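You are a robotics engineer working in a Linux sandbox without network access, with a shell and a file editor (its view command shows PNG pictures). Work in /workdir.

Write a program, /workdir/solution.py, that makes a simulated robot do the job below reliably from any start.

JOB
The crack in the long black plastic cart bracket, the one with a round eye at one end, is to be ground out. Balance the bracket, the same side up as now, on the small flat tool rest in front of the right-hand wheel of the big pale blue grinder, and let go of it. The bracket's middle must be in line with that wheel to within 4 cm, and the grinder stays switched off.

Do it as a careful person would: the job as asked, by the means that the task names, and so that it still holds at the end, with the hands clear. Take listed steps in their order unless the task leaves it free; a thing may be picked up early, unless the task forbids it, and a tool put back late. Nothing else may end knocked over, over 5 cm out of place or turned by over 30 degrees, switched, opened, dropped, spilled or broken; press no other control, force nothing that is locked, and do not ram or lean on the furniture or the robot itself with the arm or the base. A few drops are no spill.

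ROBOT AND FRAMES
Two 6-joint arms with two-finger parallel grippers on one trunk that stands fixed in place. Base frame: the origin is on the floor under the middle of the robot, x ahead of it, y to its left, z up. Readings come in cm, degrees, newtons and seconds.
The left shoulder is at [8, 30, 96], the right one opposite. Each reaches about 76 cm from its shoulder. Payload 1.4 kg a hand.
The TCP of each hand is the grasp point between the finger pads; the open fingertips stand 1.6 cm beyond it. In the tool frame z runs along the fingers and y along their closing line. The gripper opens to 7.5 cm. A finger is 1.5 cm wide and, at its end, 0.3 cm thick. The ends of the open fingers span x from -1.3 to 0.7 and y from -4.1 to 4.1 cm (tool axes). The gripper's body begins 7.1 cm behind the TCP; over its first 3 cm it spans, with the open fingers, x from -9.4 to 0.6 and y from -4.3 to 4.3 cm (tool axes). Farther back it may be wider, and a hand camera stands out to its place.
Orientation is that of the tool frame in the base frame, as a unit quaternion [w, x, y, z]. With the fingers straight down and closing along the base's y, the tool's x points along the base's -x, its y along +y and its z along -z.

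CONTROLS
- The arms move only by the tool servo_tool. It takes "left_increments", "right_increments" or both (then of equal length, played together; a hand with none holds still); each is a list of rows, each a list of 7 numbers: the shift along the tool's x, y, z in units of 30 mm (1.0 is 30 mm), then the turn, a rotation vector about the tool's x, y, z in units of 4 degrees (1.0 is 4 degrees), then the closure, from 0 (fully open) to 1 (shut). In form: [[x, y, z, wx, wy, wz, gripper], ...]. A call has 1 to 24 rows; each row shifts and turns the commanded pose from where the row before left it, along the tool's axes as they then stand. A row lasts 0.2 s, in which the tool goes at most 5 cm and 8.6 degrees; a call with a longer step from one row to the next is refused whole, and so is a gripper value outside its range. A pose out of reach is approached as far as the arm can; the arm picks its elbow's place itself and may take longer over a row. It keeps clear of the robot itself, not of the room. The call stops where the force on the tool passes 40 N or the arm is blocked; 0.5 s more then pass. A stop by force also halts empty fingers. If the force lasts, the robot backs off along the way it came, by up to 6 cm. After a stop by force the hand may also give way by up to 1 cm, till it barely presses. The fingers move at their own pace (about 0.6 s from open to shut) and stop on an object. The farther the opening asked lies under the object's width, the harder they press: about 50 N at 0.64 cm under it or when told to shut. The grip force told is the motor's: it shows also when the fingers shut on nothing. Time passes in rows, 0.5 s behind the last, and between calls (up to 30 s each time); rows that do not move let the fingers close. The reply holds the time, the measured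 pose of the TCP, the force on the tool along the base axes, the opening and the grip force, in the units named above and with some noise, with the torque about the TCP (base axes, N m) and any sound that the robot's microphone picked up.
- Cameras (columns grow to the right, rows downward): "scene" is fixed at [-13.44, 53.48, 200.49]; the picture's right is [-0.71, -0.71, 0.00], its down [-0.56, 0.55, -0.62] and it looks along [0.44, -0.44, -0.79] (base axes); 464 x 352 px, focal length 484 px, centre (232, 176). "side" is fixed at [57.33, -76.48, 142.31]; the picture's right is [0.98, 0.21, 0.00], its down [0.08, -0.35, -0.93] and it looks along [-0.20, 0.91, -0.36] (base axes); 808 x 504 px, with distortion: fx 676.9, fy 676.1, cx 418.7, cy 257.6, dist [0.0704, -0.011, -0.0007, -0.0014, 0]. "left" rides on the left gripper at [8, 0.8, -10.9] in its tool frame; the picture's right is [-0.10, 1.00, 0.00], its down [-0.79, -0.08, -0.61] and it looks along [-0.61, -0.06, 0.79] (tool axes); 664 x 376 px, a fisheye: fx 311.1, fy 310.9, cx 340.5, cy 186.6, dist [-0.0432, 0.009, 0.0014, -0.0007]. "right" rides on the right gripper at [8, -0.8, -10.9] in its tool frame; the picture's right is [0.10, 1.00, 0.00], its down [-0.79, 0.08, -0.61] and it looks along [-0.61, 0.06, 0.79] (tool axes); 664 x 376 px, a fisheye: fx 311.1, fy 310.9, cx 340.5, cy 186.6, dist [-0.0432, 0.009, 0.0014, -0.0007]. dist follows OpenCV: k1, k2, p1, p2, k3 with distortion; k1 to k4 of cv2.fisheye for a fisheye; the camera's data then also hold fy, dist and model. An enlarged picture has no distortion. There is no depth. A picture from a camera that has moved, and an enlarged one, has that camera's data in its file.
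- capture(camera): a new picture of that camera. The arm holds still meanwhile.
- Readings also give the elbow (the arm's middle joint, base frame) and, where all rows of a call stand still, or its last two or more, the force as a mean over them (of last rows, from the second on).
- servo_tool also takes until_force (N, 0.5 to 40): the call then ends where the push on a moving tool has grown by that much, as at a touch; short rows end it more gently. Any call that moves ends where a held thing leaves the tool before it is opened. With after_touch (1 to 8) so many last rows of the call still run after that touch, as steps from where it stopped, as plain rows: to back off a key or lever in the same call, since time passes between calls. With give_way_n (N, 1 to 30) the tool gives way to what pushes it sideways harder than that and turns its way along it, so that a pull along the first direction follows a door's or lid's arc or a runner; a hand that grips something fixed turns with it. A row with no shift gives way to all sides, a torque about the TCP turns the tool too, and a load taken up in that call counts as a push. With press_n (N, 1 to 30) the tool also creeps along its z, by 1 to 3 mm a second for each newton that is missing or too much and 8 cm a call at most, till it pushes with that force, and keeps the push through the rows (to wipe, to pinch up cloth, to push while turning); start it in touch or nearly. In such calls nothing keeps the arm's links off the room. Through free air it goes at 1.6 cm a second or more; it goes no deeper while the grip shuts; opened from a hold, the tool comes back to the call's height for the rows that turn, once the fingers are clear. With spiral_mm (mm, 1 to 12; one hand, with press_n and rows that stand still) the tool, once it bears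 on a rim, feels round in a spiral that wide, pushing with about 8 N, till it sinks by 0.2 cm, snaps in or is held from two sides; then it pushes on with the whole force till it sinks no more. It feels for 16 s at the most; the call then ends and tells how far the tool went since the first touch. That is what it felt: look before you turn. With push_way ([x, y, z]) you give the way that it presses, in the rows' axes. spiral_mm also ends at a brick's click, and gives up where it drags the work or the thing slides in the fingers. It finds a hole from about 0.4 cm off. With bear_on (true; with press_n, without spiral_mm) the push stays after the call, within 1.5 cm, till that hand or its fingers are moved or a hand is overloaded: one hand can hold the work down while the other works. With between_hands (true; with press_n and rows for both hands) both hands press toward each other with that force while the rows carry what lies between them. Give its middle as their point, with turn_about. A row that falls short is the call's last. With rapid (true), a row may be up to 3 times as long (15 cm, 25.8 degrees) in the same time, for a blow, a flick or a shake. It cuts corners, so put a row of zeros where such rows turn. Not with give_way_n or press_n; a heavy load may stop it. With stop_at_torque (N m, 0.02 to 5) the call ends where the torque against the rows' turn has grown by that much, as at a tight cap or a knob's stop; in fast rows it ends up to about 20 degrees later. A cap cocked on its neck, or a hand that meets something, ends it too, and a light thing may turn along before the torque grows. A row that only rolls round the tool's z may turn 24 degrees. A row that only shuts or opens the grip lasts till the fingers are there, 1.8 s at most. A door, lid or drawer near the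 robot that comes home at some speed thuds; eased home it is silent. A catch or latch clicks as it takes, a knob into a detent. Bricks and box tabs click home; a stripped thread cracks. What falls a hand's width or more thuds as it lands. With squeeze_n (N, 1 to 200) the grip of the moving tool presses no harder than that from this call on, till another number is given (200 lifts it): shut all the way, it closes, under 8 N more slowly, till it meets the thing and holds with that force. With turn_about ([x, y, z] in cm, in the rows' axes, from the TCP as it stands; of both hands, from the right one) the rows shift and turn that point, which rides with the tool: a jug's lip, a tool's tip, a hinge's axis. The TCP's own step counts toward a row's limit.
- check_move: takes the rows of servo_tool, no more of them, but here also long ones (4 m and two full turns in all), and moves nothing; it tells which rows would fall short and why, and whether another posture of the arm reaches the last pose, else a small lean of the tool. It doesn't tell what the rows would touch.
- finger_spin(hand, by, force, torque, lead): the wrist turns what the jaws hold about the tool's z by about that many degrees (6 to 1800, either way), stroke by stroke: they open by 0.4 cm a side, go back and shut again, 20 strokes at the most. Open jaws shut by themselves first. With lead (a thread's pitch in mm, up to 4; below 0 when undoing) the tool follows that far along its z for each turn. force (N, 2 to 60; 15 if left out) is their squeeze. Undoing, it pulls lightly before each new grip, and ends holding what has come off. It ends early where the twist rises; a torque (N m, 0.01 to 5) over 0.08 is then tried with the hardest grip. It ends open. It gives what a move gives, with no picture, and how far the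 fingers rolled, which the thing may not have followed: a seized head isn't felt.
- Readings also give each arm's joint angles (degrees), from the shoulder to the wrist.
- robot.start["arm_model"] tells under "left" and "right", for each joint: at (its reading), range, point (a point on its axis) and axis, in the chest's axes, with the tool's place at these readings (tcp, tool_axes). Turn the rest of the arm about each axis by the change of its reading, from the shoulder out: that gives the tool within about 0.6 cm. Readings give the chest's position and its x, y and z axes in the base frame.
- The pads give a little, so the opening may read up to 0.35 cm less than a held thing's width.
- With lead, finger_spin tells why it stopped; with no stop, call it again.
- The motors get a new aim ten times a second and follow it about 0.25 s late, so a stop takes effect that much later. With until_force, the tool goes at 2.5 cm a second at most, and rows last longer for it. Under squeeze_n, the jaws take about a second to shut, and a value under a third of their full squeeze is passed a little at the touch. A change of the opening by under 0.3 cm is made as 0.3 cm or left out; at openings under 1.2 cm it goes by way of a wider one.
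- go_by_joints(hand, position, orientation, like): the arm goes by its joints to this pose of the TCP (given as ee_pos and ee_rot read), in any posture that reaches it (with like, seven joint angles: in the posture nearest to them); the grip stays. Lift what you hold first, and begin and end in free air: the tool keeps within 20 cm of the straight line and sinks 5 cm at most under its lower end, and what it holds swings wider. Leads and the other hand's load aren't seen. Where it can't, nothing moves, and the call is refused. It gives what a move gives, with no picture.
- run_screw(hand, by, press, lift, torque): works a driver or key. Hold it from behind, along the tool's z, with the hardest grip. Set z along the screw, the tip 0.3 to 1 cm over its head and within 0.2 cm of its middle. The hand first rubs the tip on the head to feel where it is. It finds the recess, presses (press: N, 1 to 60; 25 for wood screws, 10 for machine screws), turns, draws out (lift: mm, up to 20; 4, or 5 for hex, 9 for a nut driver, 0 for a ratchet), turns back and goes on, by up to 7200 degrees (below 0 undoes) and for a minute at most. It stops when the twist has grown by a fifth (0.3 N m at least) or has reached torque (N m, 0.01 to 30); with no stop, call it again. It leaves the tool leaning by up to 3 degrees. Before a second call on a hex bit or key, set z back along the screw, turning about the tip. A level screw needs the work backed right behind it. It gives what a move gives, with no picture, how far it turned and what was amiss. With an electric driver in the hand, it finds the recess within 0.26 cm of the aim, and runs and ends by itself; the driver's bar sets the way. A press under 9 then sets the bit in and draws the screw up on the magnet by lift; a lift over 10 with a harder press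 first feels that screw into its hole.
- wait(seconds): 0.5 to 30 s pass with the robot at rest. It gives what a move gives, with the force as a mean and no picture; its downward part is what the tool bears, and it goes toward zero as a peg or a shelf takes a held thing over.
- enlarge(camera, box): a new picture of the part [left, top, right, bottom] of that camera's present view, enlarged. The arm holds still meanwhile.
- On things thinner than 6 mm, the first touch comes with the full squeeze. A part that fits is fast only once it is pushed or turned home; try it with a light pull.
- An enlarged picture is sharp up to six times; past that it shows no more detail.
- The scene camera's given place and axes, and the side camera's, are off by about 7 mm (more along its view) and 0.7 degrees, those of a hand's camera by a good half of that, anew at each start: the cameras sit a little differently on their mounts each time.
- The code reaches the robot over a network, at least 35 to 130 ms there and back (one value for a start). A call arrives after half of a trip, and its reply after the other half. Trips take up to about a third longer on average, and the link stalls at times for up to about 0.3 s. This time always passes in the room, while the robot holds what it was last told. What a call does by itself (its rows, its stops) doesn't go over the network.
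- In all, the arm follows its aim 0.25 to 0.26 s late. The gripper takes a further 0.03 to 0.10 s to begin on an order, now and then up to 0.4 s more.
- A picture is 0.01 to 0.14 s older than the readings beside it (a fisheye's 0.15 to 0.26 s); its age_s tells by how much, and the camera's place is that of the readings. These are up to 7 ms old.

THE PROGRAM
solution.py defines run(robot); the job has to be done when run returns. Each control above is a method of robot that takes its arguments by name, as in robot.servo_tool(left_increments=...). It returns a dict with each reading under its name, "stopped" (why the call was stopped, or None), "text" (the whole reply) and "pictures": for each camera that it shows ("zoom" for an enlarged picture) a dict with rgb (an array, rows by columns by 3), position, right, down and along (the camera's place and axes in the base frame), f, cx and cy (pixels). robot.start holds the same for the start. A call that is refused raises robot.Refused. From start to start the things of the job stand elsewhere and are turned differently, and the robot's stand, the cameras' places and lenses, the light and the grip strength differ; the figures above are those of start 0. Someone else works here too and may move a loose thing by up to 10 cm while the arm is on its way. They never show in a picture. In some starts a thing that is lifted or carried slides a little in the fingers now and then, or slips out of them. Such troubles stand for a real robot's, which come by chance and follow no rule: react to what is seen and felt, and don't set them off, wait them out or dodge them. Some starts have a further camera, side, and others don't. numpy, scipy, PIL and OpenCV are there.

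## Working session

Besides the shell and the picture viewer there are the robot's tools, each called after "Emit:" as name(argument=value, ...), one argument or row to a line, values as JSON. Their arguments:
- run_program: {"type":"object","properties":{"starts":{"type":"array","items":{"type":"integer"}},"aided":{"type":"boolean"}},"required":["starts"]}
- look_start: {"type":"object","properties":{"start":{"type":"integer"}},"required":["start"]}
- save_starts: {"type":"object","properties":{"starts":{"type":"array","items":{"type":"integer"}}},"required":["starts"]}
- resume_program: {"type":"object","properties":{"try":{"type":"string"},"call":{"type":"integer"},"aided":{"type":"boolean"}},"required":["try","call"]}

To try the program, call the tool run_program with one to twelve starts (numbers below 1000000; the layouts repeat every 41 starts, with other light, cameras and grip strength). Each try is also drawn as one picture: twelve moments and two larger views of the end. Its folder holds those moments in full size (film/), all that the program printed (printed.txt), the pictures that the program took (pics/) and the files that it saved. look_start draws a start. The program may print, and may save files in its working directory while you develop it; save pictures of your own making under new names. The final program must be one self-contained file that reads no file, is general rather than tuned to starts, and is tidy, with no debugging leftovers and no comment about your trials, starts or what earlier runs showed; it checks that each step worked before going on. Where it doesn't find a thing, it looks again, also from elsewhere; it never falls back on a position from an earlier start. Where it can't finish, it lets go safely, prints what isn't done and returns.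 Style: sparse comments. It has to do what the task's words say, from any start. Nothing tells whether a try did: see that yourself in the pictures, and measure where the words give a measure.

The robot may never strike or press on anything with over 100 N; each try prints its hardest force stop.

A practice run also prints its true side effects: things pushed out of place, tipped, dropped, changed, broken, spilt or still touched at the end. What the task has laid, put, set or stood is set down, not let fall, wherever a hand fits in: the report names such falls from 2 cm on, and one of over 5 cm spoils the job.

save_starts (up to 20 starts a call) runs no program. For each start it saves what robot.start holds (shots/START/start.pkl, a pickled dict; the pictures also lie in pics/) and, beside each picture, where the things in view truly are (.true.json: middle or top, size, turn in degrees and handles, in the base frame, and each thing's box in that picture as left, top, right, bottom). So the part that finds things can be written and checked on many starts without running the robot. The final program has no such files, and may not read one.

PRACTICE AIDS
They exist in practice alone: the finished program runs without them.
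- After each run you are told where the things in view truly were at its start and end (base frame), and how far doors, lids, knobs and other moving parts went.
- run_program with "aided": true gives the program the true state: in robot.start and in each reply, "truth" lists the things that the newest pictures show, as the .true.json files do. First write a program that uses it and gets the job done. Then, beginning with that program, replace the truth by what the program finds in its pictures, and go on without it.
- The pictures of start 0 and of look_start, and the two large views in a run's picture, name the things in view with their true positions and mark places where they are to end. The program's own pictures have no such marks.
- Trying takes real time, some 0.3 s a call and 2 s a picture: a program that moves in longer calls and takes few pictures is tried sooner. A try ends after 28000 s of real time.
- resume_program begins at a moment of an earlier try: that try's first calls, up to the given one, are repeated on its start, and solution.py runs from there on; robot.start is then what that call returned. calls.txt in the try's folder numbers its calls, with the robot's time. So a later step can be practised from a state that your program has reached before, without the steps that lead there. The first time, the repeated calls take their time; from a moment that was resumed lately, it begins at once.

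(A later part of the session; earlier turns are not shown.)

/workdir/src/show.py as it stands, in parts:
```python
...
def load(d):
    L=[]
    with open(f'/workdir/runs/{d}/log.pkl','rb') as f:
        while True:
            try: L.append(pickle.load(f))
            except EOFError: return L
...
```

```bash
cd /workdir/runs/019_start424/pics; python3 - <<'E'
import json,glob
for f in sorted(glob.glob('*right*.json')):
    n=int(f.split('_')[0])
    d=json.load(open(f))
    if 'position' in d: print(f,[round(v,1) for v in d['position']])
E
```

```text
000_right.json [31.7, -30.9, 99.5]
007_right.json [17.3, -21.7, 111.4]
010_right.json [23.0, -5.9, 111.8]
015_right.json [29.0, 6.4, 102.0]
018_right.json [36.4, 6.9, 90.7]
020_right.json [40.1, 5.8, 88.4]
022_right.json [42.6, 6.3, 88.1]
025_right.json [42.8, 6.5, 87.7]
027_right.json [42.8, 6.4, 87.6]
029_right.json [42.9, 6.4, 87.4]
032_right.json [42.8, 6.4, 87.1]
034_right.json [42.6, 6.2, 86.6]
036_right.json [42.7, 6.3, 86.5]
040_right.json [42.8, 6.5, 86.4]
042_right.json [42.8, 6.5, 86.4]
045_right.json [42.8, 6.4, 86.4]
047_right.json [42.8, 6.4, 86.5]
049_right.json [42.7, 6.4, 86.5]
052_right.json [42.7, 6.4, 86.6]
054_right.json [41.8, 6.0, 87.0]
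056_right.json [41.3, 6.3, 87.2]
059_right.json [40.8, 8.2, 87.9]
061_right.json [40.8, 8.3, 87.8]
063_right.json [40.9, 8.4, 87.6]
076_right.json [20.9, 8.0, 108.0]
081_right.json [27.1, 7.3, 101.0]
084_right.json [33.8, 8.1, 94.6]
086_right.json [37.2, 7.1, 91.9]
088_right.json [39.5, 8.4, 91.2]
091_right.json [40.0, 8.4, 91.2]
093_right.json [39.8, 8.1, 91.0]
095_right.json [39.6, 7.9, 90.6]
097_right.json [39.7, 7.9, 90.4]
100_right.json [39.7, 8.0, 90.0]
102_right.json [39.8, 8.1, 89.7]
104_right.json [39.9, 8.1, 89.5]
108_right.json [39.9, 8.1, 89.5]
110_right.json [39.9, 8.1, 89.5]
112_right.json [39.9, 8.1, 89.6]
115_right.json [39.9, 8.1, 89.6]
117_right.json [39.8, 8.1, 89.7]
119_right.json [39.8, 8.1, 89.8]
121_right.json [39.7, 8.1, 90.1]
124_right.json [39.9, 7.8, 90.5]
126_right.json [40.1, 8.3, 90.8]
136_right.json [20.3, -10.0, 107.6]
141_right.json [27.6, 9.5, 102.5]
143_right.json [33.4, 9.8, 93.7]
145_right.json [37.4, 8.2, 92.3]
148_right.json [39.6, 9.3, 91.4]
150_right.json [40.1, 9.5, 91.5]
152_right.json [40.0, 9.2, 91.1]
154_right.json [39.8, 8.9, 90.6]
156_right.json [39.9, 9.0, 90.5]
158_right.json [39.9, 9.1, 90.1]
161_right.json [40.0, 9.2, 89.8]
163_right.json [40.0, 9.1, 89.3]
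166_right.json [40.0, 9.1, 89.3]
168_right.json [39.9, 9.2, 89.3]
171_right.json [39.9, 9.2, 89.4]
173_right.json [39.9, 9.1, 89.5]
175_right.json [39.9, 9.1, 89.7]
177_right.json [39.9, 9.1, 89.8]
179_right.json [39.7, 8.5, 89.6]
181_right.json [39.9, 8.0, 90.0]
184_right.json [40.0, 8.0, 90.0]
186_right.json [40.6, 8.3, 91.0]
188_right.json [40.8, 8.6, 93.9]
190_right.json [40.9, 8.3, 98.8]
192_right.json [41.2, 8.7, 102.9]
195_right.json [40.5, 8.8, 104.5]
197_right.json [39.4, -0.2, 104.5]
199_right.json [39.9, -10.4, 104.6]
201_right.json [40.2, -10.6, 104.7]
203_right.json [40.6, -10.5, 104.3]
206_right.json [40.8, -10.4, 103.8]
208_right.json [40.6, -10.4, 103.2]
210_right.json [40.6, -10.4, 103.1]
212_right.json [40.7, -10.4, 103.0]
214_right.json [40.8, -10.3, 102.8]
223_right.json [27.0, -9.3, 107.4]
```

Emit:
run_program(
  starts=[124,167,210,253,296,339,382,425,468,511,556,608],
)

```text
start 124: the program ran to its end; ended at 115 s after 89 calls; force stops 0; side effects: none; picture: runs/020_start124/film.png
truly, at the start (base frame, cm): cracked cart bracket middle [48.7, 15.0, 91.9], turned 89.0 degrees; drill bit middle [49.8, -28.1, 90.2], turned 6.0 degrees; drill bit middle [50.0, -28.7, 90.2], turned 6.0 degrees; drill bit middle [50.1, -29.4, 90.2], turned 6.0 degrees; drill bit middle [50.2, -30.0, 90.2], turned 6.0 degrees; drill bit middle [50.3, -30.7, 90.2], turned 6.0 degrees; drill bit middle [50.4, -31.4, 90.2], turned 6.0 degrees; drill bit middle [50.6, -32.0, 90.2], turned 6.0 degrees; plastic offcut middle [56.0, -31.9, 90.2], turned -122.0 degrees; thread die middle [54.4, -43.5, 90.4], turned -90.0 degrees; hex nut middle [61.1, -30.2, 90.9], turned 17.0 degrees; shallow tin middle [62.0, -29.4, 91.5], turned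 -90.0 degrees; backing pad middle [53.5, -12.1, 91.2], turned -90.0 degrees; tap wrench middle [58.7, -43.8, 91.9], turned -60.0 degrees; brass cap middle [67.4, -23.9, 90.4], turned -90.0 degrees; big grinder switch middle [52.3, 12.5, 94.2], turned to -25.0 degrees (shut -25.0, open 25.0)
truly, at the end (base frame, cm): cracked cart bracket middle [48.7, -7.6, 105.3], turned 90.0 degrees; drill bit middle [49.8, -28.1, 90.2], turned 6.0 degrees; drill bit middle [50.0, -28.7, 90.2], turned 6.0 degrees; drill bit middle [50.1, -29.4, 90.2], turned 6.0 degrees; drill bit middle [50.2, -30.0, 90.2], turned 6.0 degrees; drill bit middle [50.3, -30.7, 90.2], turned 6.0 degrees; drill bit middle [50.4, -31.4, 90.2], turned 6.0 degrees; drill bit middle [50.6, -32.0, 90.2], turned 6.0 degrees; big grinder left eye shield middle [51.3, 37.0, 114.5], turned to -48.0 degrees (shut -48.0, open 160.0); plastic offcut middle [56.0, -31.9, 90.2], turned -122.0 degrees; thread die middle [54.4, -43.5, 90.4], turned -90.0 degrees; big grinder switch middle [52.3, 12.5, 94.2], turned to -25.0 degrees (shut -25.0, open 25.0); backing pad middle [53.5, -12.1, 91.2], turned -90.0 degrees; tap wrench middle [58.7, -43.8, 91.9], turned -60.0 degrees; fine grinding wheel middle [62.0, 37.0, 106.2], turned to 0.0 degrees (shut 0.0, open 360.0); hex nut middle [61.1, -30.2, 90.9], turned 17.0 degrees
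truly, parts that move: big grinder switch turns from -25 (shut) to 25 (open) degrees: -25 at the start, -25 to -25 on the way, -25 at the end; big grinder left eye shield turns from -48 (shut) to 160 (open) degrees: -48 at the start, -48 to -48 on the way, -48 at the end; fine grinding wheel turns from 0 (shut) to 360 (open) degrees: 0 at the start, 0 to 0 on the way, 0 at the end; coarse grinding wheel turns from 0 (shut) to 360 (open) degrees: 0 at the start, 0 to 0 on the way, 0 at the end; big grinder right eye shield turns from -48 (shut) to 160 (open) degrees: 160 at the start, 160 to 160 on the way, 160 at the end; small grinding wheel turns from 0 (shut) to 360 (open) degrees: 0 at the start, 0 to 0 on the way, 0 at the end; small grinder right eye shield turns from -48 (shut) to 160 (open) degrees: 160 at the start, 160 to 160 on the way, 160 at the end; small grinder switch turns from -25 (shut) to 25 (open) degrees: -25 at the start, -25 to -25 on the way, -25 at the end
The bracket is balanced on the rest.

start 167: the program ran to its end; ended at 167 s after 137 calls; force stops 0; side effects: none; picture: runs/020_start167/film.png
truly, at the start (base frame, cm): cracked cart bracket middle [49.7, 6.6, 91.9], turned 92.0 degrees; drill bit middle [50.0, -28.7, 90.2], turned 6.0 degrees; drill bit middle [49.8, -28.1, 90.2], turned 6.0 degrees; drill bit middle [50.1, -29.4, 90.2], turned 6.0 degrees; drill bit middle [50.2, -30.0, 90.2], turned 6.0 degrees; drill bit middle [50.3, -30.7, 90.2], turned 6.0 degrees; drill bit middle [50.4, -31.4, 90.2], turned 6.0 degrees; drill bit middle [50.6, -32.0, 90.2], turned 6.0 degrees; plastic offcut middle [56.0, -31.9, 90.2], turned -122.0 degrees; thread die middle [54.4, -43.5, 90.4], turned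 -90.0 degrees; hex nut middle [61.1, -30.2, 90.9], turned 17.0 degrees; shallow tin middle [62.0, -29.4, 91.5], turned -90.0 degrees; backing pad middle [53.5, -12.1, 91.2], turned -90.0 degrees; tap wrench middle [58.7, -43.8, 91.9], turned -60.0 degrees; big grinder switch middle [52.3, 12.5, 94.2], turned to -25.0 degrees (shut -25.0, open 25.0); brass cap middle [67.4, -23.9, 90.4], turned -90.0 degrees
truly, at the end (base frame, cm): cracked cart bracket middle [49.2, -7.4, 105.3], turned 89.0 degrees; drill bit middle [49.8, -28.1, 90.2], turned 6.0 degrees; drill bit middle [50.0, -28.7, 90.2], turned 6.0 degrees; drill bit middle [50.1, -29.4, 90.2], turned 6.0 degrees; drill bit middle [50.2, -30.0, 90.2], turned 6.0 degrees; drill bit middle [50.3, -30.7, 90.2], turned 6.0 degrees; drill bit middle [50.4, -31.4, 90.2], turned 6.0 degrees; drill bit middle [50.6, -32.0, 90.2], turned 6.0 degrees; big grinder left eye shield middle [51.3, 37.0, 114.5], turned to -48.0 degrees (shut -48.0, open 160.0); plastic offcut middle [56.0, -31.9, 90.2], turned -122.0 degrees; thread die middle [54.4, -43.5, 90.4], turned -90.0 degrees; big grinder switch middle [52.3, 12.5, 94.2], turned to -25.0 degrees (shut -25.0, open 25.0); backing pad middle [53.5, -12.1, 91.2], turned -90.0 degrees; tap wrench middle [58.7, -43.8, 91.9], turned -60.0 degrees; fine grinding wheel middle [62.0, 37.0, 106.2], turned to 0.0 degrees (shut 0.0, open 360.0); hex nut middle [61.1, -30.2, 90.9], turned 17.0 degrees
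truly, parts that move: big grinder switch turns from -25 (shut) to 25 (open) degrees: -25 at the start, -25 to -25 on the way, -25 at the end; big grinder left eye shield turns from -48 (shut) to 160 (open) degrees: -48 at the start, -48 to -48 on the way, -48 at the end; fine grinding wheel turns from 0 (shut) to 360 (open) degrees: 0 at the start, 0 to 0 on the way, 0 at the end; big grinder right eye shield turns from -48 (shut) to 160 (open) degrees: 160 at the start, 160 to 160 on the way, 160 at the end; coarse grinding wheel turns from 0 (shut) to 360 (open) degrees: 0 at the start, 0 to 0 on the way, 0 at the end; small grinding wheel turns from 0 (shut) to 360 (open) degrees: 0 at the start, 0 to 0 on the way, 0 at the end; small grinder right eye shield turns from -48 (shut) to 160 (open) degrees: 160 at the start, 160 to 160 on the way, 160 at the end; small grinder switch turns from -25 (shut) to 25 (open) degrees: -25 at the start, -25 to -25 on the way, -25 at the end
The bracket is balanced on the rest.

start 210: the program ran to its end; ended at 162 s after 137 calls; force stops 0; side effects: none; picture: runs/020_start210/film.png
truly, at the start (base frame, cm): cracked cart bracket middle [54.9, 4.3, 91.9], turned 89.0 degrees; drill bit middle [54.8, -33.1, 90.2], turned 6.0 degrees; drill bit middle [55.0, -33.7, 90.2], turned 6.0 degrees; drill bit middle [55.1, -34.4, 90.2], turned 6.0 degrees; drill bit middle [55.2, -35.0, 90.2], turned 6.0 degrees; drill bit middle [55.3, -35.7, 90.2], turned 6.0 degrees; drill bit middle [55.4, -36.4, 90.2], turned 6.0 degrees; drill bit middle [55.6, -37.0, 90.2], turned 6.0 degrees; plastic offcut middle [61.0, -36.9, 90.2], turned -122.0 degrees; backing pad middle [58.5, -17.1, 91.2], turned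 -90.0 degrees; hex nut middle [66.1, -35.2, 90.9], turned 17.0 degrees; thread die middle [59.4, -48.5, 90.4], turned -90.0 degrees; shallow tin middle [67.0, -34.4, 91.5], turned -90.0 degrees; tap wrench middle [63.7, -48.8, 91.9], turned -60.0 degrees; gusset plate middle [70.5, -19.0, 90.1], turned -50.0 degrees; brass cap middle [72.4, -28.9, 90.4], turned -90.0 degrees
truly, at the end (base frame, cm): cracked cart bracket middle [53.9, -12.5, 105.3], turned 90.0 degrees; drill bit middle [54.8, -33.1, 90.2], turned 6.0 degrees; drill bit middle [55.0, -33.7, 90.2], turned 6.0 degrees; drill bit middle [55.1, -34.4, 90.2], turned 6.0 degrees; drill bit middle [55.2, -35.0, 90.2], turned 6.0 degrees; drill bit middle [55.3, -35.7, 90.2], turned 6.0 degrees; drill bit middle [55.4, -36.4, 90.2], turned 6.0 degrees; drill bit middle [55.6, -37.0, 90.2], turned 6.0 degrees; big grinder left eye shield middle [56.3, 32.0, 114.5], turned to -48.0 degrees (shut -48.0, open 160.0); plastic offcut middle [61.0, -36.9, 90.2], turned -122.0 degrees; backing pad middle [58.5, -17.1, 91.2], turned -90.0 degrees; thread die middle [59.4, -48.5, 90.4], turned -90.0 degrees; small grinding wheel middle [63.5, 46.8, 103.0], turned to 0.0 degrees (shut 0.0, open 360.0); big grinder switch middle [57.3, 7.5, 94.2], turned to -25.0 degrees (shut -25.0, open 25.0); small grinder right eye shield middle [62.9, 46.8, 112.7], turned to 160.0 degrees (shut -48.0, open 160.0); fine grinding wheel middle [67.0, 32.0, 106.2], turned to 0.0 degrees (shut 0.0, open 360.0)
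truly, parts that move: big grinder left eye shield turns from -48 (shut) to 160 (open) degrees: -48 at the start, -48 to -48 on the way, -48 at the end; small grinding wheel turns from 0 (shut) to 360 (open) degrees: 0 at the start, 0 to 0 on the way, 0 at the end; big grinder switch turns from -25 (shut) to 25 (open) degrees: -25 at the start, -25 to -25 on the way, -25 at the end; fine grinding wheel turns from 0 (shut) to 360 (open) degrees: 0 at the start, 0 to 0 on the way, 0 at the end; small grinder right eye shield turns from -48 (shut) to 160 (open) degrees: 160 at the start, 160 to 160 on the way, 160 at the end; coarse grinding wheel turns from 0 (shut) to 360 (open) degrees: 0 at the start, 0 to 0 on the way, 0 at the end; big grinder right eye shield turns from -48 (shut) to 160 (open) degrees: 160 at the start, 160 to 160 on the way, 160 at the end; small grinder switch turns from -25 (shut) to 25 (open) degrees: -25 at the start, -25 to -25 on the way, -25 at the end
The bracket is balanced on the rest.

start 253: the program ran to its end; ended at 104 s after 86 calls; force stops 0; side effects: none; picture: runs/020_start253/film.png
truly, at the start (base frame, cm): cracked cart bracket middle [54.6, 22.4, 91.9], turned 86.0 degrees; drill bit middle [55.6, -27.0, 90.2], turned 6.0 degrees; drill bit middle [55.4, -26.4, 90.2], turned 6.0 degrees; drill bit middle [55.3, -25.7, 90.2], turned 6.0 degrees; drill bit middle [55.2, -25.0, 90.2], turned 6.0 degrees; drill bit middle [55.1, -24.4, 90.2], turned 6.0 degrees; drill bit middle [55.0, -23.7, 90.2], turned 6.0 degrees; drill bit middle [54.8, -23.1, 90.2], turned 6.0 degrees; thread die middle [59.4, -38.5, 90.4], turned -90.0 degrees; plastic offcut middle [61.0, -26.9, 90.2], turned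 -122.0 degrees; big grinder switch middle [57.3, 17.5, 94.2], turned to -25.0 degrees (shut -25.0, open 25.0); tap wrench middle [63.7, -38.8, 91.9], turned -60.0 degrees; hex nut middle [66.1, -25.2, 90.9], turned 17.0 degrees; shallow tin middle [67.0, -24.4, 91.5], turned -90.0 degrees; washer middle [68.2, -24.1, 90.5], turned -149.0 degrees; backing pad middle [58.5, -7.1, 91.2], turned -90.0 degrees
truly, at the end (base frame, cm): cracked cart bracket middle [54.0, -2.3, 105.3], turned 92.0 degrees; drill bit middle [55.6, -27.0, 90.2], turned 6.0 degrees; drill bit middle [55.4, -26.4, 90.2], turned 6.0 degrees; drill bit middle [55.3, -25.7, 90.2], turned 6.0 degrees; drill bit middle [55.2, -25.0, 90.2], turned 6.0 degrees; drill bit middle [55.1, -24.4, 90.2], turned 6.0 degrees; drill bit middle [55.0, -23.7, 90.2], turned 6.0 degrees; drill bit middle [54.8, -23.1, 90.2], turned 6.0 degrees; big grinder left eye shield middle [56.3, 42.0, 114.5], turned to -48.0 degrees (shut -48.0, open 160.0); big grinder switch middle [57.3, 17.5, 94.2], turned to -25.0 degrees (shut -25.0, open 25.0); thread die middle [59.4, -38.5, 90.4], turned -90.0 degrees; plastic offcut middle [61.0, -26.9, 90.2], turned -122.0 degrees; tap wrench middle [63.7, -38.8, 91.9], turned -60.0 degrees; hex nut middle [66.1, -25.2, 90.9], turned 17.0 degrees; fine grinding wheel middle [67.0, 42.0, 106.2], turned to 0.0 degrees (shut 0.0, open 360.0); backing pad middle [58.5, -7.1, 91.2], turned -90.0 degrees
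truly, parts that move: big grinder switch turns from -25 (shut) to 25 (open) degrees: -25 at the start, -25 to -25 on the way, -25 at the end; big grinder left eye shield turns from -48 (shut) to 160 (open) degrees: -48 at the start, -48 to -48 on the way, -48 at the end; fine grinding wheel turns from 0 (shut) to 360 (open) degrees: 0 at the start, 0 to 0 on the way, 0 at the end; coarse grinding wheel turns from 0 (shut) to 360 (open) degrees: 0 at the start, 0 to 0 on the way, 0 at the end; big grinder right eye shield turns from -48 (shut) to 160 (open) degrees: 160 at the start, 160 to 160 on the way, 160 at the end; small grinding wheel turns from 0 (shut) to 360 (open) degrees: 0 at the start, 0 to 0 on the way, 0 at the end
The bracket is balanced on the rest.

start 296: the program ran to its end; ended at 174 s after 148 calls; force stops 0; side effects: none; picture: runs/020_start296/film.png
truly, at the start (base frame, cm): cracked cart bracket middle [55.3, 5.9, 91.9], turned 88.0 degrees; drill bit middle [54.8, -28.1, 90.2], turned 6.0 degrees; drill bit middle [55.0, -28.7, 90.2], turned 6.0 degrees; drill bit middle [55.1, -29.4, 90.2], turned 6.0 degrees; drill bit middle [55.2, -30.0, 90.2], turned 6.0 degrees; drill bit middle [55.3, -30.7, 90.2], turned 6.0 degrees; drill bit middle [55.4, -31.4, 90.2], turned 6.0 degrees; drill bit middle [55.6, -32.0, 90.2], turned 6.0 degrees; plastic offcut middle [61.0, -31.9, 90.2], turned -122.0 degrees; thread die middle [59.4, -43.5, 90.4], turned -90.0 degrees; backing pad middle [58.5, -12.1, 91.2], turned -90.0 degrees; shallow tin middle [67.0, -29.4, 91.5], turned -90.0 degrees; tap wrench middle [63.7, -43.8, 91.9], turned -60.0 degrees; hex nut middle [68.6, -27.9, 90.9], turned -165.0 degrees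; big grinder switch middle [57.3, 12.5, 94.2], turned to -25.0 degrees (shut -25.0, open 25.0); brass cap middle [72.4, -23.9, 90.4], turned -90.0 degrees
truly, at the end (base frame, cm): cracked cart bracket middle [54.2, -7.4, 105.3], turned 90.0 degrees; drill bit middle [54.8, -28.1, 90.2], turned 6.0 degrees; drill bit middle [55.0, -28.7, 90.2], turned 6.0 degrees; drill bit middle [55.1, -29.4, 90.2], turned 6.0 degrees; drill bit middle [55.2, -30.0, 90.2], turned 6.0 degrees; drill bit middle [55.3, -30.7, 90.2], turned 6.0 degrees; drill bit middle [55.4, -31.4, 90.2], turned 6.0 degrees; drill bit middle [55.6, -32.0, 90.2], turned 6.0 degrees; big grinder left eye shield middle [56.3, 37.0, 114.5], turned to -48.0 degrees (shut -48.0, open 160.0); plastic offcut middle [61.0, -31.9, 90.2], turned -122.0 degrees; thread die middle [59.4, -43.5, 90.4], turned -90.0 degrees; big grinder switch middle [57.3, 12.5, 94.2], turned to -25.0 degrees (shut -25.0, open 25.0); backing pad middle [58.5, -12.1, 91.2], turned -90.0 degrees; tap wrench middle [63.7, -43.8, 91.9], turned -60.0 degrees; fine grinding wheel middle [67.0, 37.0, 106.2], turned to 0.0 degrees (shut 0.0, open 360.0); small grinding wheel middle [63.5, 51.8, 103.0], turned to 0.0 degrees (shut 0.0, open 360.0)
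truly, parts that move: big grinder switch turns from -25 (shut) to 25 (open) degrees: -25 at the start, -25 to -25 on the way, -25 at the end; big grinder left eye shield turns from -48 (shut) to 160 (open) degrees: -48 at the start, -48 to -48 on the way, -48 at the end; fine grinding wheel turns from 0 (shut) to 360 (open) degrees: 0 at the start, 0 to 0 on the way, 0 at the end; coarse grinding wheel turns from 0 (shut) to 360 (open) degrees: 0 at the start, 0 to 0 on the way, 0 at the end; big grinder right eye shield turns from -48 (shut) to 160 (open) degrees: 160 at the start, 160 to 160 on the way, 160 at the end; small grinding wheel turns from 0 (shut) to 360 (open) degrees: 0 at the start, 0 to 0 on the way, 0 at the end; small grinder right eye shield turns from -48 (shut) to 160 (open) degrees: 160 at the start, 160 to 160 on the way, 160 at the end; small grinder switch turns from -25 (shut) to 25 (open) degrees: -25 at the start, -25 to -25 on the way, -25 at the end
The bracket is balanced on the rest.

start 339: the program ran to its end; ended at 107 s after 92 calls; force stops 0; side effects: none; picture: runs/020_start339/film.png
truly, at the start (base frame, cm): cracked cart bracket middle [59.0, 10.2, 91.9], turned 85.0 degrees; drill bit middle [59.8, -28.1, 90.2], turned 6.0 degrees; drill bit middle [60.0, -28.7, 90.2], turned 6.0 degrees; drill bit middle [60.1, -29.4, 90.2], turned 6.0 degrees; drill bit middle [60.2, -30.0, 90.2], turned 6.0 degrees; drill bit middle [60.3, -30.7, 90.2], turned 6.0 degrees; drill bit middle [60.4, -31.4, 90.2], turned 6.0 degrees; drill bit middle [60.6, -32.0, 90.2], turned 6.0 degrees; plastic offcut middle [66.0, -31.9, 90.2], turned -122.0 degrees; thread die middle [64.4, -43.5, 90.4], turned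 -90.0 degrees; big grinder switch middle [62.3, 12.5, 94.2], turned to -25.0 degrees (shut -25.0, open 25.0); backing pad middle [63.5, -12.1, 91.2], turned -90.0 degrees; hex nut middle [71.1, -30.2, 90.9], turned 17.0 degrees; tap wrench middle [68.7, -43.8, 91.9], turned -60.0 degrees; shallow tin middle [72.0, -29.4, 91.5], turned -90.0 degrees; big grinder left eye shield middle [61.3, 37.0, 114.5], turned to -48.0 degrees (shut -48.0, open 160.0)
truly, at the end (base frame, cm): cracked cart bracket middle [58.9, -7.3, 105.3], turned 89.0 degrees; drill bit middle [59.8, -28.1, 90.2], turned 6.0 degrees; drill bit middle [60.0, -28.7, 90.2], turned 6.0 degrees; drill bit middle [60.1, -29.4, 90.2], turned 6.0 degrees; drill bit middle [60.2, -30.0, 90.2], turned 6.0 degrees; drill bit middle [60.3, -30.7, 90.2], turned 6.0 degrees; drill bit middle [60.4, -31.4, 90.2], turned 6.0 degrees; drill bit middle [60.6, -32.0, 90.2], turned 6.0 degrees; big grinder left eye shield middle [61.3, 37.0, 114.5], turned to -48.0 degrees (shut -48.0, open 160.0); big grinder switch middle [62.3, 12.5, 94.2], turned to -25.0 degrees (shut -25.0, open 25.0); plastic offcut middle [66.0, -31.9, 90.2], turned -122.0 degrees; thread die middle [64.4, -43.5, 90.4], turned -90.0 degrees; backing pad middle [63.5, -12.1, 91.2], turned -90.0 degrees; tap wrench middle [68.7, -43.8, 91.9], turned -60.0 degrees
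truly, parts that move: big grinder switch turns from -25 (shut) to 25 (open) degrees: -25 at the start, -25 to -25 on the way, -25 at the end; big grinder left eye shield turns from -48 (shut) to 160 (open) degrees: -48 at the start, -48 to -48 on the way, -48 at the end; coarse grinding wheel turns from 0 (shut) to 360 (open) degrees: 0 at the start, 0 to 0 on the way, 0 at the end; big grinder right eye shield turns from -48 (shut) to 160 (open) degrees: 160 at the start, 160 to 160 on the way, 160 at the end; fine grinding wheel turns from 0 (shut) to 360 (open) degrees: 0 at the start, 0 to 0 on the way, 0 at the end
The bracket is balanced on the rest.

start 382: the program ran to its end; ended at 124 s after 97 calls; force stops 0; side effects: none; picture: runs/020_start382/film.png
truly, at the start (base frame, cm): cracked cart bracket middle [49.6, 4.8, 91.9], turned -87.0 degrees; drill bit middle [50.0, -33.7, 90.2], turned 6.0 degrees; drill bit middle [50.4, -36.4, 90.2], turned 6.0 degrees; drill bit middle [50.6, -37.0, 90.2], turned 6.0 degrees; plastic offcut middle [56.0, -36.9, 90.2], turned -122.0 degrees; backing pad middle [53.5, -17.1, 91.2], turned -90.0 degrees; hex nut middle [61.1, -35.2, 90.9], turned 17.0 degrees; shallow tin middle [62.0, -34.4, 91.5], turned -90.0 degrees; thread die middle [54.4, -48.5, 90.4], turned -90.0 degrees; washer middle [63.2, -34.1, 90.5], turned -149.0 degrees; hex nut middle [63.6, -32.9, 90.9], turned -165.0 degrees; tap wrench middle [58.7, -48.8, 91.9], turned -60.0 degrees; gusset plate middle [65.5, -19.0, 90.1], turned -50.0 degrees; brass cap middle [67.4, -28.9, 90.4], turned -90.0 degrees; solder spool middle [70.2, -23.7, 91.5], turned -55.0 degrees; big grinder switch middle [52.3, 7.5, 94.2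], turned to -25.0 degrees (shut -25.0, open 25.0)
truly, at the end (base frame, cm): cracked cart bracket middle [49.0, -13.9, 105.3], turned -89.0 degrees; drill bit middle [49.8, -33.1, 90.2], turned 6.0 degrees; drill bit middle [50.0, -33.7, 90.2], turned 6.0 degrees; drill bit middle [50.1, -34.4, 90.2], turned 6.0 degrees; drill bit middle [50.2, -35.0, 90.2], turned 6.0 degrees; drill bit middle [50.3, -35.7, 90.2], turned 6.0 degrees; drill bit middle [50.4, -36.4, 90.2], turned 6.0 degrees; drill bit middle [50.6, -37.0, 90.2], turned 6.0 degrees; big grinder left eye shield middle [51.3, 32.0, 114.5], turned to -48.0 degrees (shut -48.0, open 160.0); plastic offcut middle [56.0, -36.9, 90.2], turned -122.0 degrees; backing pad middle [53.5, -17.1, 91.2], turned -90.0 degrees; thread die middle [54.4, -48.5, 90.4], turned -90.0 degrees; small grinding wheel middle [58.5, 46.8, 103.0], turned to 0.0 degrees (shut 0.0, open 360.0); hex nut middle [61.1, -35.2, 90.9], turned 17.0 degrees; fine grinding wheel middle [62.0, 32.0, 106.2], turned to 0.0 degrees (shut 0.0, open 360.0); small grinder right eye shield middle [57.9, 46.8, 112.7], turned to 160.0 degrees (shut -48.0, open 160.0)
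truly, parts that move: big grinder switch turns from -25 (shut) to 25 (open) degrees: -25 at the start, -25 to -25 on the way, -25 at the end; big grinder left eye shield turns from -48 (shut) to 160 (open) degrees: -48 at the start, -48 to -48 on the way, -48 at the end; small grinding wheel turns from 0 (shut) to 360 (open) degrees: 0 at the start, 0 to 0 on the way, 0 at the end; fine grinding wheel turns from 0 (shut) to 360 (open) degrees: 0 at the start, 0 to 0 on the way, 0 at the end; small grinder right eye shield turns from -48 (shut) to 160 (open) degrees: 160 at the start, 160 to 160 on the way, 160 at the end; coarse grinding wheel turns from 0 (shut) to 360 (open) degrees: 0 at the start, 0 to 0 on the way, 0 at the end; big grinder right eye shield turns from -48 (shut) to 160 (open) degrees: 160 at the start, 160 to 160 on the way, 160 at the end; small grinder switch turns from -25 (shut) to 25 (open) degrees: -25 at the start, -25 to -25 on the way, -25 at the end
The bracket is balanced on the rest.

start 425: the program ran to its end; ended at 175 s after 138 calls; force stops 0; side effects: none; picture: runs/020_start425/film.png
truly, at the start (base frame, cm): cracked cart bracket middle [59.0, 6.2, 91.9], turned -94.0 degrees; drill bit middle [59.8, -33.1, 90.2], turned 6.0 degrees; drill bit middle [60.0, -33.7, 90.2], turned 6.0 degrees; drill bit middle [60.1, -34.4, 90.2], turned 6.0 degrees; drill bit middle [60.2, -35.0, 90.2], turned 6.0 degrees; drill bit middle [60.3, -35.7, 90.2], turned 6.0 degrees; drill bit middle [60.4, -36.4, 90.2], turned 6.0 degrees; drill bit middle [60.6, -37.0, 90.2], turned 6.0 degrees; backing pad middle [63.5, -17.1, 91.2], turned -90.0 degrees; plastic offcut middle [66.0, -36.9, 90.2], turned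 -122.0 degrees; thread die middle [64.4, -48.5, 90.4], turned -90.0 degrees; hex nut middle [71.1, -35.2, 90.9], turned 17.0 degrees; big grinder switch middle [62.3, 7.5, 94.2], turned to -25.0 degrees (shut -25.0, open 25.0); shallow tin middle [72.0, -34.4, 91.5], turned -90.0 degrees; big grinder left eye shield middle [61.3, 32.0, 114.5], turned to -48.0 degrees (shut -48.0, open 160.0); tap wrench middle [68.7, -48.8, 91.9], turned -60.0 degrees
truly, at the end (base frame, cm): cracked cart bracket middle [58.7, -14.0, 105.3], turned -89.0 degrees; drill bit middle [59.8, -33.1, 90.2], turned 6.0 degrees; drill bit middle [60.0, -33.7, 90.2], turned 6.0 degrees; drill bit middle [60.1, -34.4, 90.2], turned 6.0 degrees; drill bit middle [60.2, -35.0, 90.2], turned 6.0 degrees; drill bit middle [60.3, -35.7, 90.2], turned 6.0 degrees; drill bit middle [60.4, -36.4, 90.2], turned 6.0 degrees; drill bit middle [60.6, -37.0, 90.2], turned 6.0 degrees; big grinder left eye shield middle [61.3, 32.0, 114.5], turned to -48.0 degrees (shut -48.0, open 160.0); backing pad middle [63.5, -17.1, 91.2], turned -90.0 degrees; plastic offcut middle [66.0, -36.9, 90.2], turned -122.0 degrees; thread die middle [64.4, -48.5, 90.4], turned -90.0 degrees; big grinder switch middle [62.3, 7.5, 94.2], turned to -25.0 degrees (shut -25.0, open 25.0); small grinding wheel middle [68.5, 46.8, 103.0], turned to 0.0 degrees (shut 0.0, open 360.0); small grinder right eye shield middle [67.9, 46.8, 112.7], turned to 160.0 degrees (shut -48.0, open 160.0); small grinder switch middle [61.1, 59.6, 92.9], turned to -25.0 degrees (shut -25.0, open 25.0)
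truly, parts that move: big grinder switch turns from -25 (shut) to 25 (open) degrees: -25 at the start, -25 to -25 on the way, -25 at the end; big grinder left eye shield turns from -48 (shut) to 160 (open) degrees: -48 at the start, -48 to -48 on the way, -48 at the end; small grinding wheel turns from 0 (shut) to 360 (open) degrees: 0 at the start, 0 to 0 on the way, 0 at the end; small grinder switch turns from -25 (shut) to 25 (open) degrees: -25 at the start, -25 to -25 on the way, -25 at the end; small grinder right eye shield turns from -48 (shut) to 160 (open) degrees: 160 at the start, 160 to 160 on the way, 160 at the end; coarse grinding wheel turns from 0 (shut) to 360 (open) degrees: 0 at the start, 0 to 0 on the way, 0 at the end; big grinder right eye shield turns from -48 (shut) to 160 (open) degrees: 160 at the start, 160 to 160 on the way, 160 at the end; fine grinding wheel turns from 0 (shut) to 360 (open) degrees: 0 at the start, 0 to 0 on the way, 0 at the end
Setback: the left arm stopped in row 8 (left hand): the held thing left the tool; the commanded pose is now the measured one
The bracket is balanced on the rest.

start 468: the program ran to its end; ended at 118 s after 91 calls; force stops 0; side effects: none; picture: runs/020_start468/film.png
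truly, at the start (base frame, cm): cracked cart bracket middle [59.6, 8.3, 91.9], turned -87.0 degrees; drill bit middle [59.8, -28.1, 90.2], turned 6.0 degrees; drill bit middle [60.0, -28.7, 90.2], turned 6.0 degrees; drill bit middle [60.1, -29.4, 90.2], turned 6.0 degrees; drill bit middle [60.2, -30.0, 90.2], turned 6.0 degrees; drill bit middle [60.3, -30.7, 90.2], turned 6.0 degrees; drill bit middle [60.4, -31.4, 90.2], turned 6.0 degrees; drill bit middle [60.6, -32.0, 90.2], turned 6.0 degrees; plastic offcut middle [66.0, -31.9, 90.2], turned -122.0 degrees; thread die middle [64.4, -43.5, 90.4], turned -90.0 degrees; big grinder switch middle [62.3, 12.5, 94.2], turned to -25.0 degrees (shut -25.0, open 25.0); backing pad middle [63.5, -12.1, 91.2], turned -90.0 degrees; hex nut middle [71.1, -30.2, 90.9], turned 17.0 degrees; tap wrench middle [68.7, -43.8, 91.9], turned -60.0 degrees; shallow tin middle [72.0, -29.4, 91.5], turned -90.0 degrees; washer middle [73.2, -29.1, 90.5], turned -149.0 degrees
truly, at the end (base frame, cm): cracked cart bracket middle [59.0, -9.0, 105.3], turned -89.0 degrees; drill bit middle [59.8, -28.1, 90.2], turned 6.0 degrees; drill bit middle [60.0, -28.7, 90.2], turned 6.0 degrees; drill bit middle [60.1, -29.4, 90.2], turned 6.0 degrees; drill bit middle [60.2, -30.0, 90.2], turned 6.0 degrees; drill bit middle [60.3, -30.7, 90.2], turned 6.0 degrees; drill bit middle [60.4, -31.4, 90.2], turned 6.0 degrees; drill bit middle [60.6, -32.0, 90.2], turned 6.0 degrees; big grinder left eye shield middle [61.3, 37.0, 114.5], turned to -48.0 degrees (shut -48.0, open 160.0); plastic offcut middle [66.0, -31.9, 90.2], turned -122.0 degrees; thread die middle [64.4, -43.5, 90.4], turned -90.0 degrees; big grinder switch middle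 [62.3, 12.5, 94.2], turned to -25.0 degrees (shut -25.0, open 25.0); backing pad middle [63.5, -12.1, 91.2], turned -90.0 degrees; tap wrench middle [68.7, -43.8, 91.9], turned -60.0 degrees
truly, parts that move: big grinder switch turns from -25 (shut) to 25 (open) degrees: -25 at the start, -25 to -25 on the way, -25 at the end; big grinder left eye shield turns from -48 (shut) to 160 (open) degrees: -48 at the start, -48 to -48 on the way, -48 at the end; coarse grinding wheel turns from 0 (shut) to 360 (open) degrees: 0 at the start, 0 to 0 on the way, 0 at the end; big grinder right eye shield turns from -48 (shut) to 160 (open) degrees: 160 at the start, 160 to 160 on the way, 160 at the end; fine grinding wheel turns from 0 (shut) to 360 (open) degrees: 0 at the start, 0 to 0 on the way, 0 at the end; small grinder right eye shield turns from -48 (shut) to 160 (open) degrees: 160 at the start, 160 to 160 on the way, 160 at the end; small grinding wheel turns from 0 (shut) to 360 (open) degrees: 0 at the start, 0 to 0 on the way, 0 at the end
The bracket is balanced on the rest.

start 511: the program ran to its end; ended at 167 s after 137 calls; force stops 0; side effects: none; picture: runs/020_start511/film.png
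truly, at the start (base frame, cm): cracked cart bracket middle [53.9, 9.1, 91.9], turned 89.0 degrees; drill bit middle [54.8, -28.1, 90.2], turned 6.0 degrees; drill bit middle [55.2, -30.0, 90.2], turned 6.0 degrees; drill bit middle [55.3, -30.7, 90.2], turned 6.0 degrees; drill bit middle [55.4, -31.4, 90.2], turned 6.0 degrees; drill bit middle [55.6, -32.0, 90.2], turned 6.0 degrees; plastic offcut middle [61.0, -31.9, 90.2], turned -122.0 degrees; thread die middle [59.4, -43.5, 90.4], turned -90.0 degrees; backing pad middle [58.5, -12.1, 91.2], turned -90.0 degrees; hex nut middle [66.1, -30.2, 90.9], turned 17.0 degrees; shallow tin middle [67.0, -29.4, 91.5], turned -90.0 degrees; tap wrench middle [63.7, -43.8, 91.9], turned -60.0 degrees; big grinder switch middle [57.3, 12.5, 94.2], turned to -25.0 degrees (shut -25.0, open 25.0); brass cap middle [72.4, -23.9, 90.4], turned -90.0 degrees; gusset plate middle [70.5, -14.0, 90.1], turned -50.0 degrees; steel shim middle [73.6, -42.0, 90.1], turned -66.0 degrees
truly, at the end (base frame, cm): cracked cart bracket middle [53.9, -7.7, 105.3], turned 90.0 degrees; drill bit middle [54.8, -28.1, 90.2], turned 6.0 degrees; drill bit middle [55.0, -28.7, 90.2], turned 6.0 degrees; drill bit middle [55.1, -29.4, 90.2], turned 6.0 degrees; drill bit middle [55.2, -30.0, 90.2], turned 6.0 degrees; drill bit middle [55.3, -30.7, 90.2], turned 6.0 degrees; drill bit middle [55.4, -31.4, 90.2], turned 6.0 degrees; drill bit middle [55.6, -32.0, 90.2], turned 6.0 degrees; big grinder left eye shield middle [56.3, 37.0, 114.5], turned to -48.0 degrees (shut -48.0, open 160.0); plastic offcut middle [61.0, -31.9, 90.2], turned -122.0 degrees; big grinder switch middle [57.3, 12.5, 94.2], turned to -25.0 degrees (shut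 -25.0, open 25.0); thread die middle [59.4, -43.5, 90.4], turned -90.0 degrees; backing pad middle [58.5, -12.1, 91.2], turned -90.0 degrees; tap wrench middle [63.7, -43.8, 91.9], turned -60.0 degrees; fine grinding wheel middle [67.0, 37.0, 106.2], turned to 0.0 degrees (shut 0.0, open 360.0); hex nut middle [66.1, -30.2, 90.9], turned 17.0 degrees
truly, parts that move: big grinder switch turns from -25 (shut) to 25 (open) degrees: -25 at the start, -25 to -25 on the way, -25 at the end; big grinder left eye shield turns from -48 (shut) to 160 (open) degrees: -48 at the start, -48 to -48 on the way, -48 at the end; fine grinding wheel turns from 0 (shut) to 360 (open) degrees: 0 at the start, 0 to 0 on the way, 0 at the end; small grinding wheel turns from 0 (shut) to 360 (open) degrees: 0 at the start, 0 to 0 on the way, 0 at the end; coarse grinding wheel turns from 0 (shut) to 360 (open) degrees: 0 at the start, 0 to 0 on the way, 0 at the end; big grinder right eye shield turns from -48 (shut) to 160 (open) degrees: 160 at the start, 160 to 160 on the way, 160 at the end; small grinder right eye shield turns from -48 (shut) to 160 (open) degrees: 160 at the start, 160 to 160 on the way, 160 at the end; small grinder switch turns from -25 (shut) to 25 (open) degrees: -25 at the start, -25 to -25 on the way, -25 at the end
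The bracket is balanced on the rest.

start 556: the program ran to its end; ended at 118 s after 95 calls; force stops 0; side effects: none; picture: runs/020_start556/film.png
truly, at the start (base frame, cm): cracked cart bracket middle [49.0, 8.1, 91.9], turned -90.0 degrees; drill bit middle [50.0, -28.7, 90.2], turned 6.0 degrees; drill bit middle [49.8, -28.1, 90.2], turned 6.0 degrees; drill bit middle [50.1, -29.4, 90.2], turned 6.0 degrees; drill bit middle [50.2, -30.0, 90.2], turned 6.0 degrees; drill bit middle [50.3, -30.7, 90.2], turned 6.0 degrees; drill bit middle [50.4, -31.4, 90.2], turned 6.0 degrees; drill bit middle [50.6, -32.0, 90.2], turned 6.0 degrees; plastic offcut middle [56.0, -31.9, 90.2], turned -122.0 degrees; thread die middle [54.4, -43.5, 90.4], turned -90.0 degrees; hex nut middle [61.1, -30.2, 90.9], turned 17.0 degrees; shallow tin middle [62.0, -29.4, 91.5], turned -90.0 degrees; backing pad middle [53.5, -12.1, 91.2], turned -90.0 degrees; tap wrench middle [58.7, -43.8, 91.9], turned -60.0 degrees; big grinder switch middle [52.3, 12.5, 94.2], turned to -25.0 degrees (shut -25.0, open 25.0); brass cap middle [67.4, -23.9, 90.4], turned -90.0 degrees
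truly, at the end (base frame, cm): cracked cart bracket middle [49.0, -9.0, 105.3], turned -90.0 degrees; drill bit middle [49.8, -28.1, 90.2], turned 6.0 degrees; drill bit middle [50.0, -28.7, 90.2], turned 6.0 degrees; drill bit middle [50.1, -29.4, 90.2], turned 6.0 degrees; drill bit middle [50.2, -30.0, 90.2], turned 6.0 degrees; drill bit middle [50.3, -30.7, 90.2], turned 6.0 degrees; drill bit middle [50.4, -31.4, 90.2], turned 6.0 degrees; drill bit middle [50.6, -32.0, 90.2], turned 6.0 degrees; big grinder left eye shield middle [51.3, 37.0, 114.5], turned to -48.0 degrees (shut -48.0, open 160.0); plastic offcut middle [56.0, -31.9, 90.2], turned -122.0 degrees; thread die middle [54.4, -43.5, 90.4], turned -90.0 degrees; big grinder switch middle [52.3, 12.5, 94.2], turned to -25.0 degrees (shut -25.0, open 25.0); backing pad middle [53.5, -12.1, 91.2], turned -90.0 degrees; tap wrench middle [58.7, -43.8, 91.9], turned -60.0 degrees; fine grinding wheel middle [62.0, 37.0, 106.2], turned to 0.0 degrees (shut 0.0, open 360.0); hex nut middle [61.1, -30.2, 90.9], turned 17.0 degrees
truly, parts that move: big grinder switch turns from -25 (shut) to 25 (open) degrees: -25 at the start, -25 to -25 on the way, -25 at the end; big grinder left eye shield turns from -48 (shut) to 160 (open) degrees: -48 at the start, -48 to -48 on the way, -48 at the end; fine grinding wheel turns from 0 (shut) to 360 (open) degrees: 0 at the start, 0 to 0 on the way, 0 at the end; coarse grinding wheel turns from 0 (shut) to 360 (open) degrees: 0 at the start, 0 to 0 on the way, 0 at the end; big grinder right eye shield turns from -48 (shut) to 160 (open) degrees: 160 at the start, 160 to 160 on the way, 160 at the end; small grinding wheel turns from 0 (shut) to 360 (open) degrees: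 0 at the start, 0 to 0 on the way, 0 at the end; small grinder right eye shield turns from -48 (shut) to 160 (open) degrees: 160 at the start, 160 to 160 on the way, 160 at the end
The bracket is balanced on the rest.

start 608: the program ran to its end; ended at 122 s after 95 calls; force stops 0; side effects: none; picture: runs/020_start608/film.png
truly, at the start (base frame, cm): cracked cart bracket middle [54.0, 8.1, 91.9], turned -90.0 degrees; drill bit middle [54.8, -28.1, 90.2], turned 6.0 degrees; drill bit middle [55.0, -28.7, 90.2], turned 6.0 degrees; drill bit middle [55.1, -29.4, 90.2], turned 6.0 degrees; drill bit middle [55.2, -30.0, 90.2], turned 6.0 degrees; drill bit middle [55.3, -30.7, 90.2], turned 6.0 degrees; drill bit middle [55.4, -31.4, 90.2], turned 6.0 degrees; drill bit middle [55.6, -32.0, 90.2], turned 6.0 degrees; plastic offcut middle [61.0, -31.9, 90.2], turned -122.0 degrees; thread die middle [59.4, -43.5, 90.4], turned -90.0 degrees; backing pad middle [58.5, -12.1, 91.2], turned -90.0 degrees; shallow tin middle [67.0, -29.4, 91.5], turned -90.0 degrees; tap wrench middle [63.7, -43.8, 91.9], turned -60.0 degrees; big grinder switch middle [57.3, 12.5, 94.2], turned to -25.0 degrees (shut -25.0, open 25.0); brass cap middle [72.4, -23.9, 90.4], turned -90.0 degrees; gusset plate middle [70.5, -14.0, 90.1], turned -50.0 degrees
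truly, at the end (base frame, cm): cracked cart bracket middle [53.8, -9.1, 105.3], turned -88.0 degrees; drill bit middle [54.8, -28.1, 90.2], turned 6.0 degrees; drill bit middle [55.0, -28.7, 90.2], turned 6.0 degrees; drill bit middle [55.1, -29.4, 90.2], turned 6.0 degrees; drill bit middle [55.2, -30.0, 90.2], turned 6.0 degrees; drill bit middle [55.3, -30.7, 90.2], turned 6.0 degrees; drill bit middle [55.4, -31.4, 90.2], turned 6.0 degrees; drill bit middle [55.6, -32.0, 90.2], turned 6.0 degrees; big grinder left eye shield middle [56.3, 37.0, 114.5], turned to -48.0 degrees (shut -48.0, open 160.0); plastic offcut middle [61.0, -31.9, 90.2], turned -122.0 degrees; thread die middle [59.4, -43.5, 90.4], turned -90.0 degrees; big grinder switch middle [57.3, 12.5, 94.2], turned to -25.0 degrees (shut -25.0, open 25.0); backing pad middle [58.5, -12.1, 91.2], turned -90.0 degrees; tap wrench middle [63.7, -43.8, 91.9], turned -60.0 degrees; fine grinding wheel middle [67.0, 37.0, 106.2], turned to 0.0 degrees (shut 0.0, open 360.0); shallow tin middle [67.0, -29.4, 91.5], turned -90.0 degrees
truly, parts that move: big grinder switch turns from -25 (shut) to 25 (open) degrees: -25 at the start, -25 to -25 on the way, -25 at the end; big grinder left eye shield turns from -48 (shut) to 160 (open) degrees: -48 at the start, -48 to -48 on the way, -48 at the end; fine grinding wheel turns from 0 (shut) to 360 (open) degrees: 0 at the start, 0 to 0 on the way, 0 at the end; coarse grinding wheel turns from 0 (shut) to 360 (open) degrees: 0 at the start, 0 to 0 on the way, 0 at the end; big grinder right eye shield turns from -48 (shut) to 160 (open) degrees: 160 at the start, 160 to 160 on the way, 160 at the end; small grinding wheel turns from 0 (shut) to 360 (open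) degrees: 0 at the start, 0 to 0 on the way, 0 at the end; small grinder right eye shield turns from -48 (shut) to 160 (open) degrees: 160 at the start, 160 to 160 on the way, 160 at the end
The bracket is balanced on the rest.
```

View /workdir/runs/020_start425/film.png

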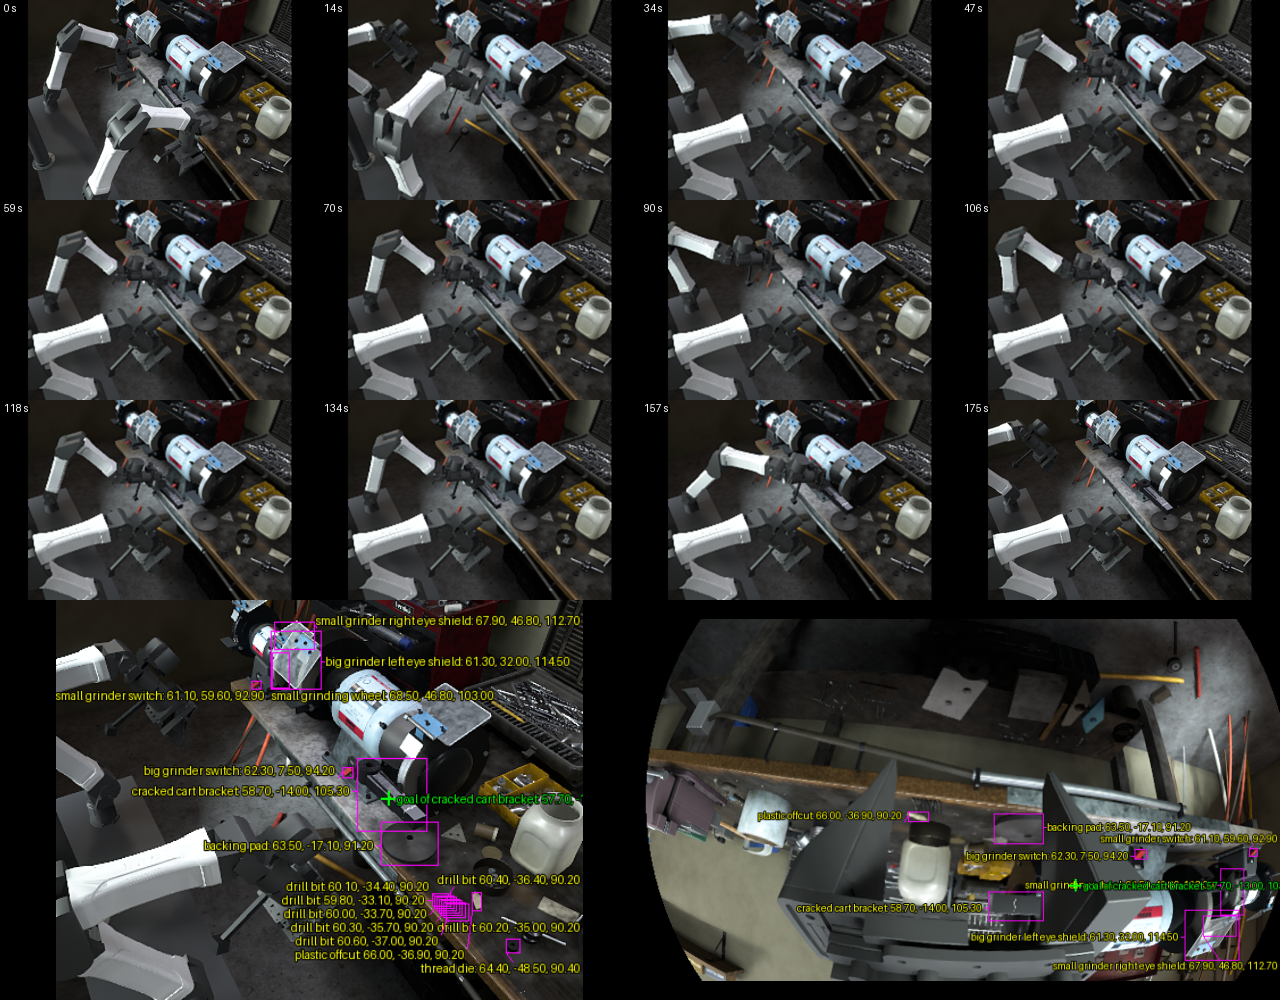

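```bash
cd /workdir/runs/020_start425/pics; python3 - <<'E'
import json,glob
for f in sorted(glob.glob('*left*.json'))[:40]:
    d=json.load(open(f))
    if 'position' in d: print(f,[round(v,1) for v in d['position']])
E
grep -n wait ../calls.txt; cd /workdir; cmp solution.py runs/020_start425/solution.py && echo same; cmp solution.py runs/019_start424/solution.py && echo same
```

```text
000_left.json [31.9, 30.6, 99.5]
016_left.json [15.2, 20.1, 111.5]
019_left.json [27.1, 24.3, 111.4]
024_left.json [34.0, 16.2, 101.5]
027_left.json [40.0, 15.6, 93.9]
029_left.json [43.7, 16.3, 92.2]
031_left.json [46.2, 16.0, 91.5]
034_left.json [47.0, 16.2, 91.5]
036_left.json [46.5, 16.4, 90.9]
038_left.json [46.5, 16.4, 90.9]
040_left.json [46.4, 16.2, 90.3]
043_left.json [46.4, 16.1, 89.9]
045_left.json [46.6, 16.1, 89.6]
049_left.json [46.6, 16.2, 89.6]
051_left.json [46.6, 16.2, 89.6]
053_left.json [46.6, 16.2, 89.7]
055_left.json [46.6, 16.1, 89.8]
058_left.json [46.5, 16.1, 89.9]
060_left.json [46.4, 16.2, 90.1]
062_left.json [45.1, 15.4, 90.2]
065_left.json [44.6, 15.3, 90.6]
067_left.json [44.3, 13.4, 91.0]
069_left.json [45.5, 12.9, 91.9]
072_left.json [45.4, 13.0, 91.2]
074_left.json [45.2, 13.6, 93.5]
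084_left.json [25.6, 13.4, 108.0]
089_left.json [32.4, 13.2, 101.8]
092_left.json [39.2, 14.0, 93.9]
094_left.json [42.5, 14.6, 92.2]
096_left.json [45.3, 14.3, 91.4]
098_left.json [45.6, 14.5, 91.3]
101_left.json [45.4, 14.7, 90.9]
103_left.json [45.3, 14.6, 90.6]
105_left.json [45.5, 14.6, 90.2]
107_left.json [45.4, 14.7, 89.9]
110_left.json [45.5, 14.7, 89.6]
113_left.json [45.6, 14.8, 89.5]
115_left.json [45.6, 14.8, 89.6]
118_left.json [45.6, 14.8, 89.6]
120_left.json [45.6, 14.8, 89.7]
64:64 82.1 s wait
same
same
```

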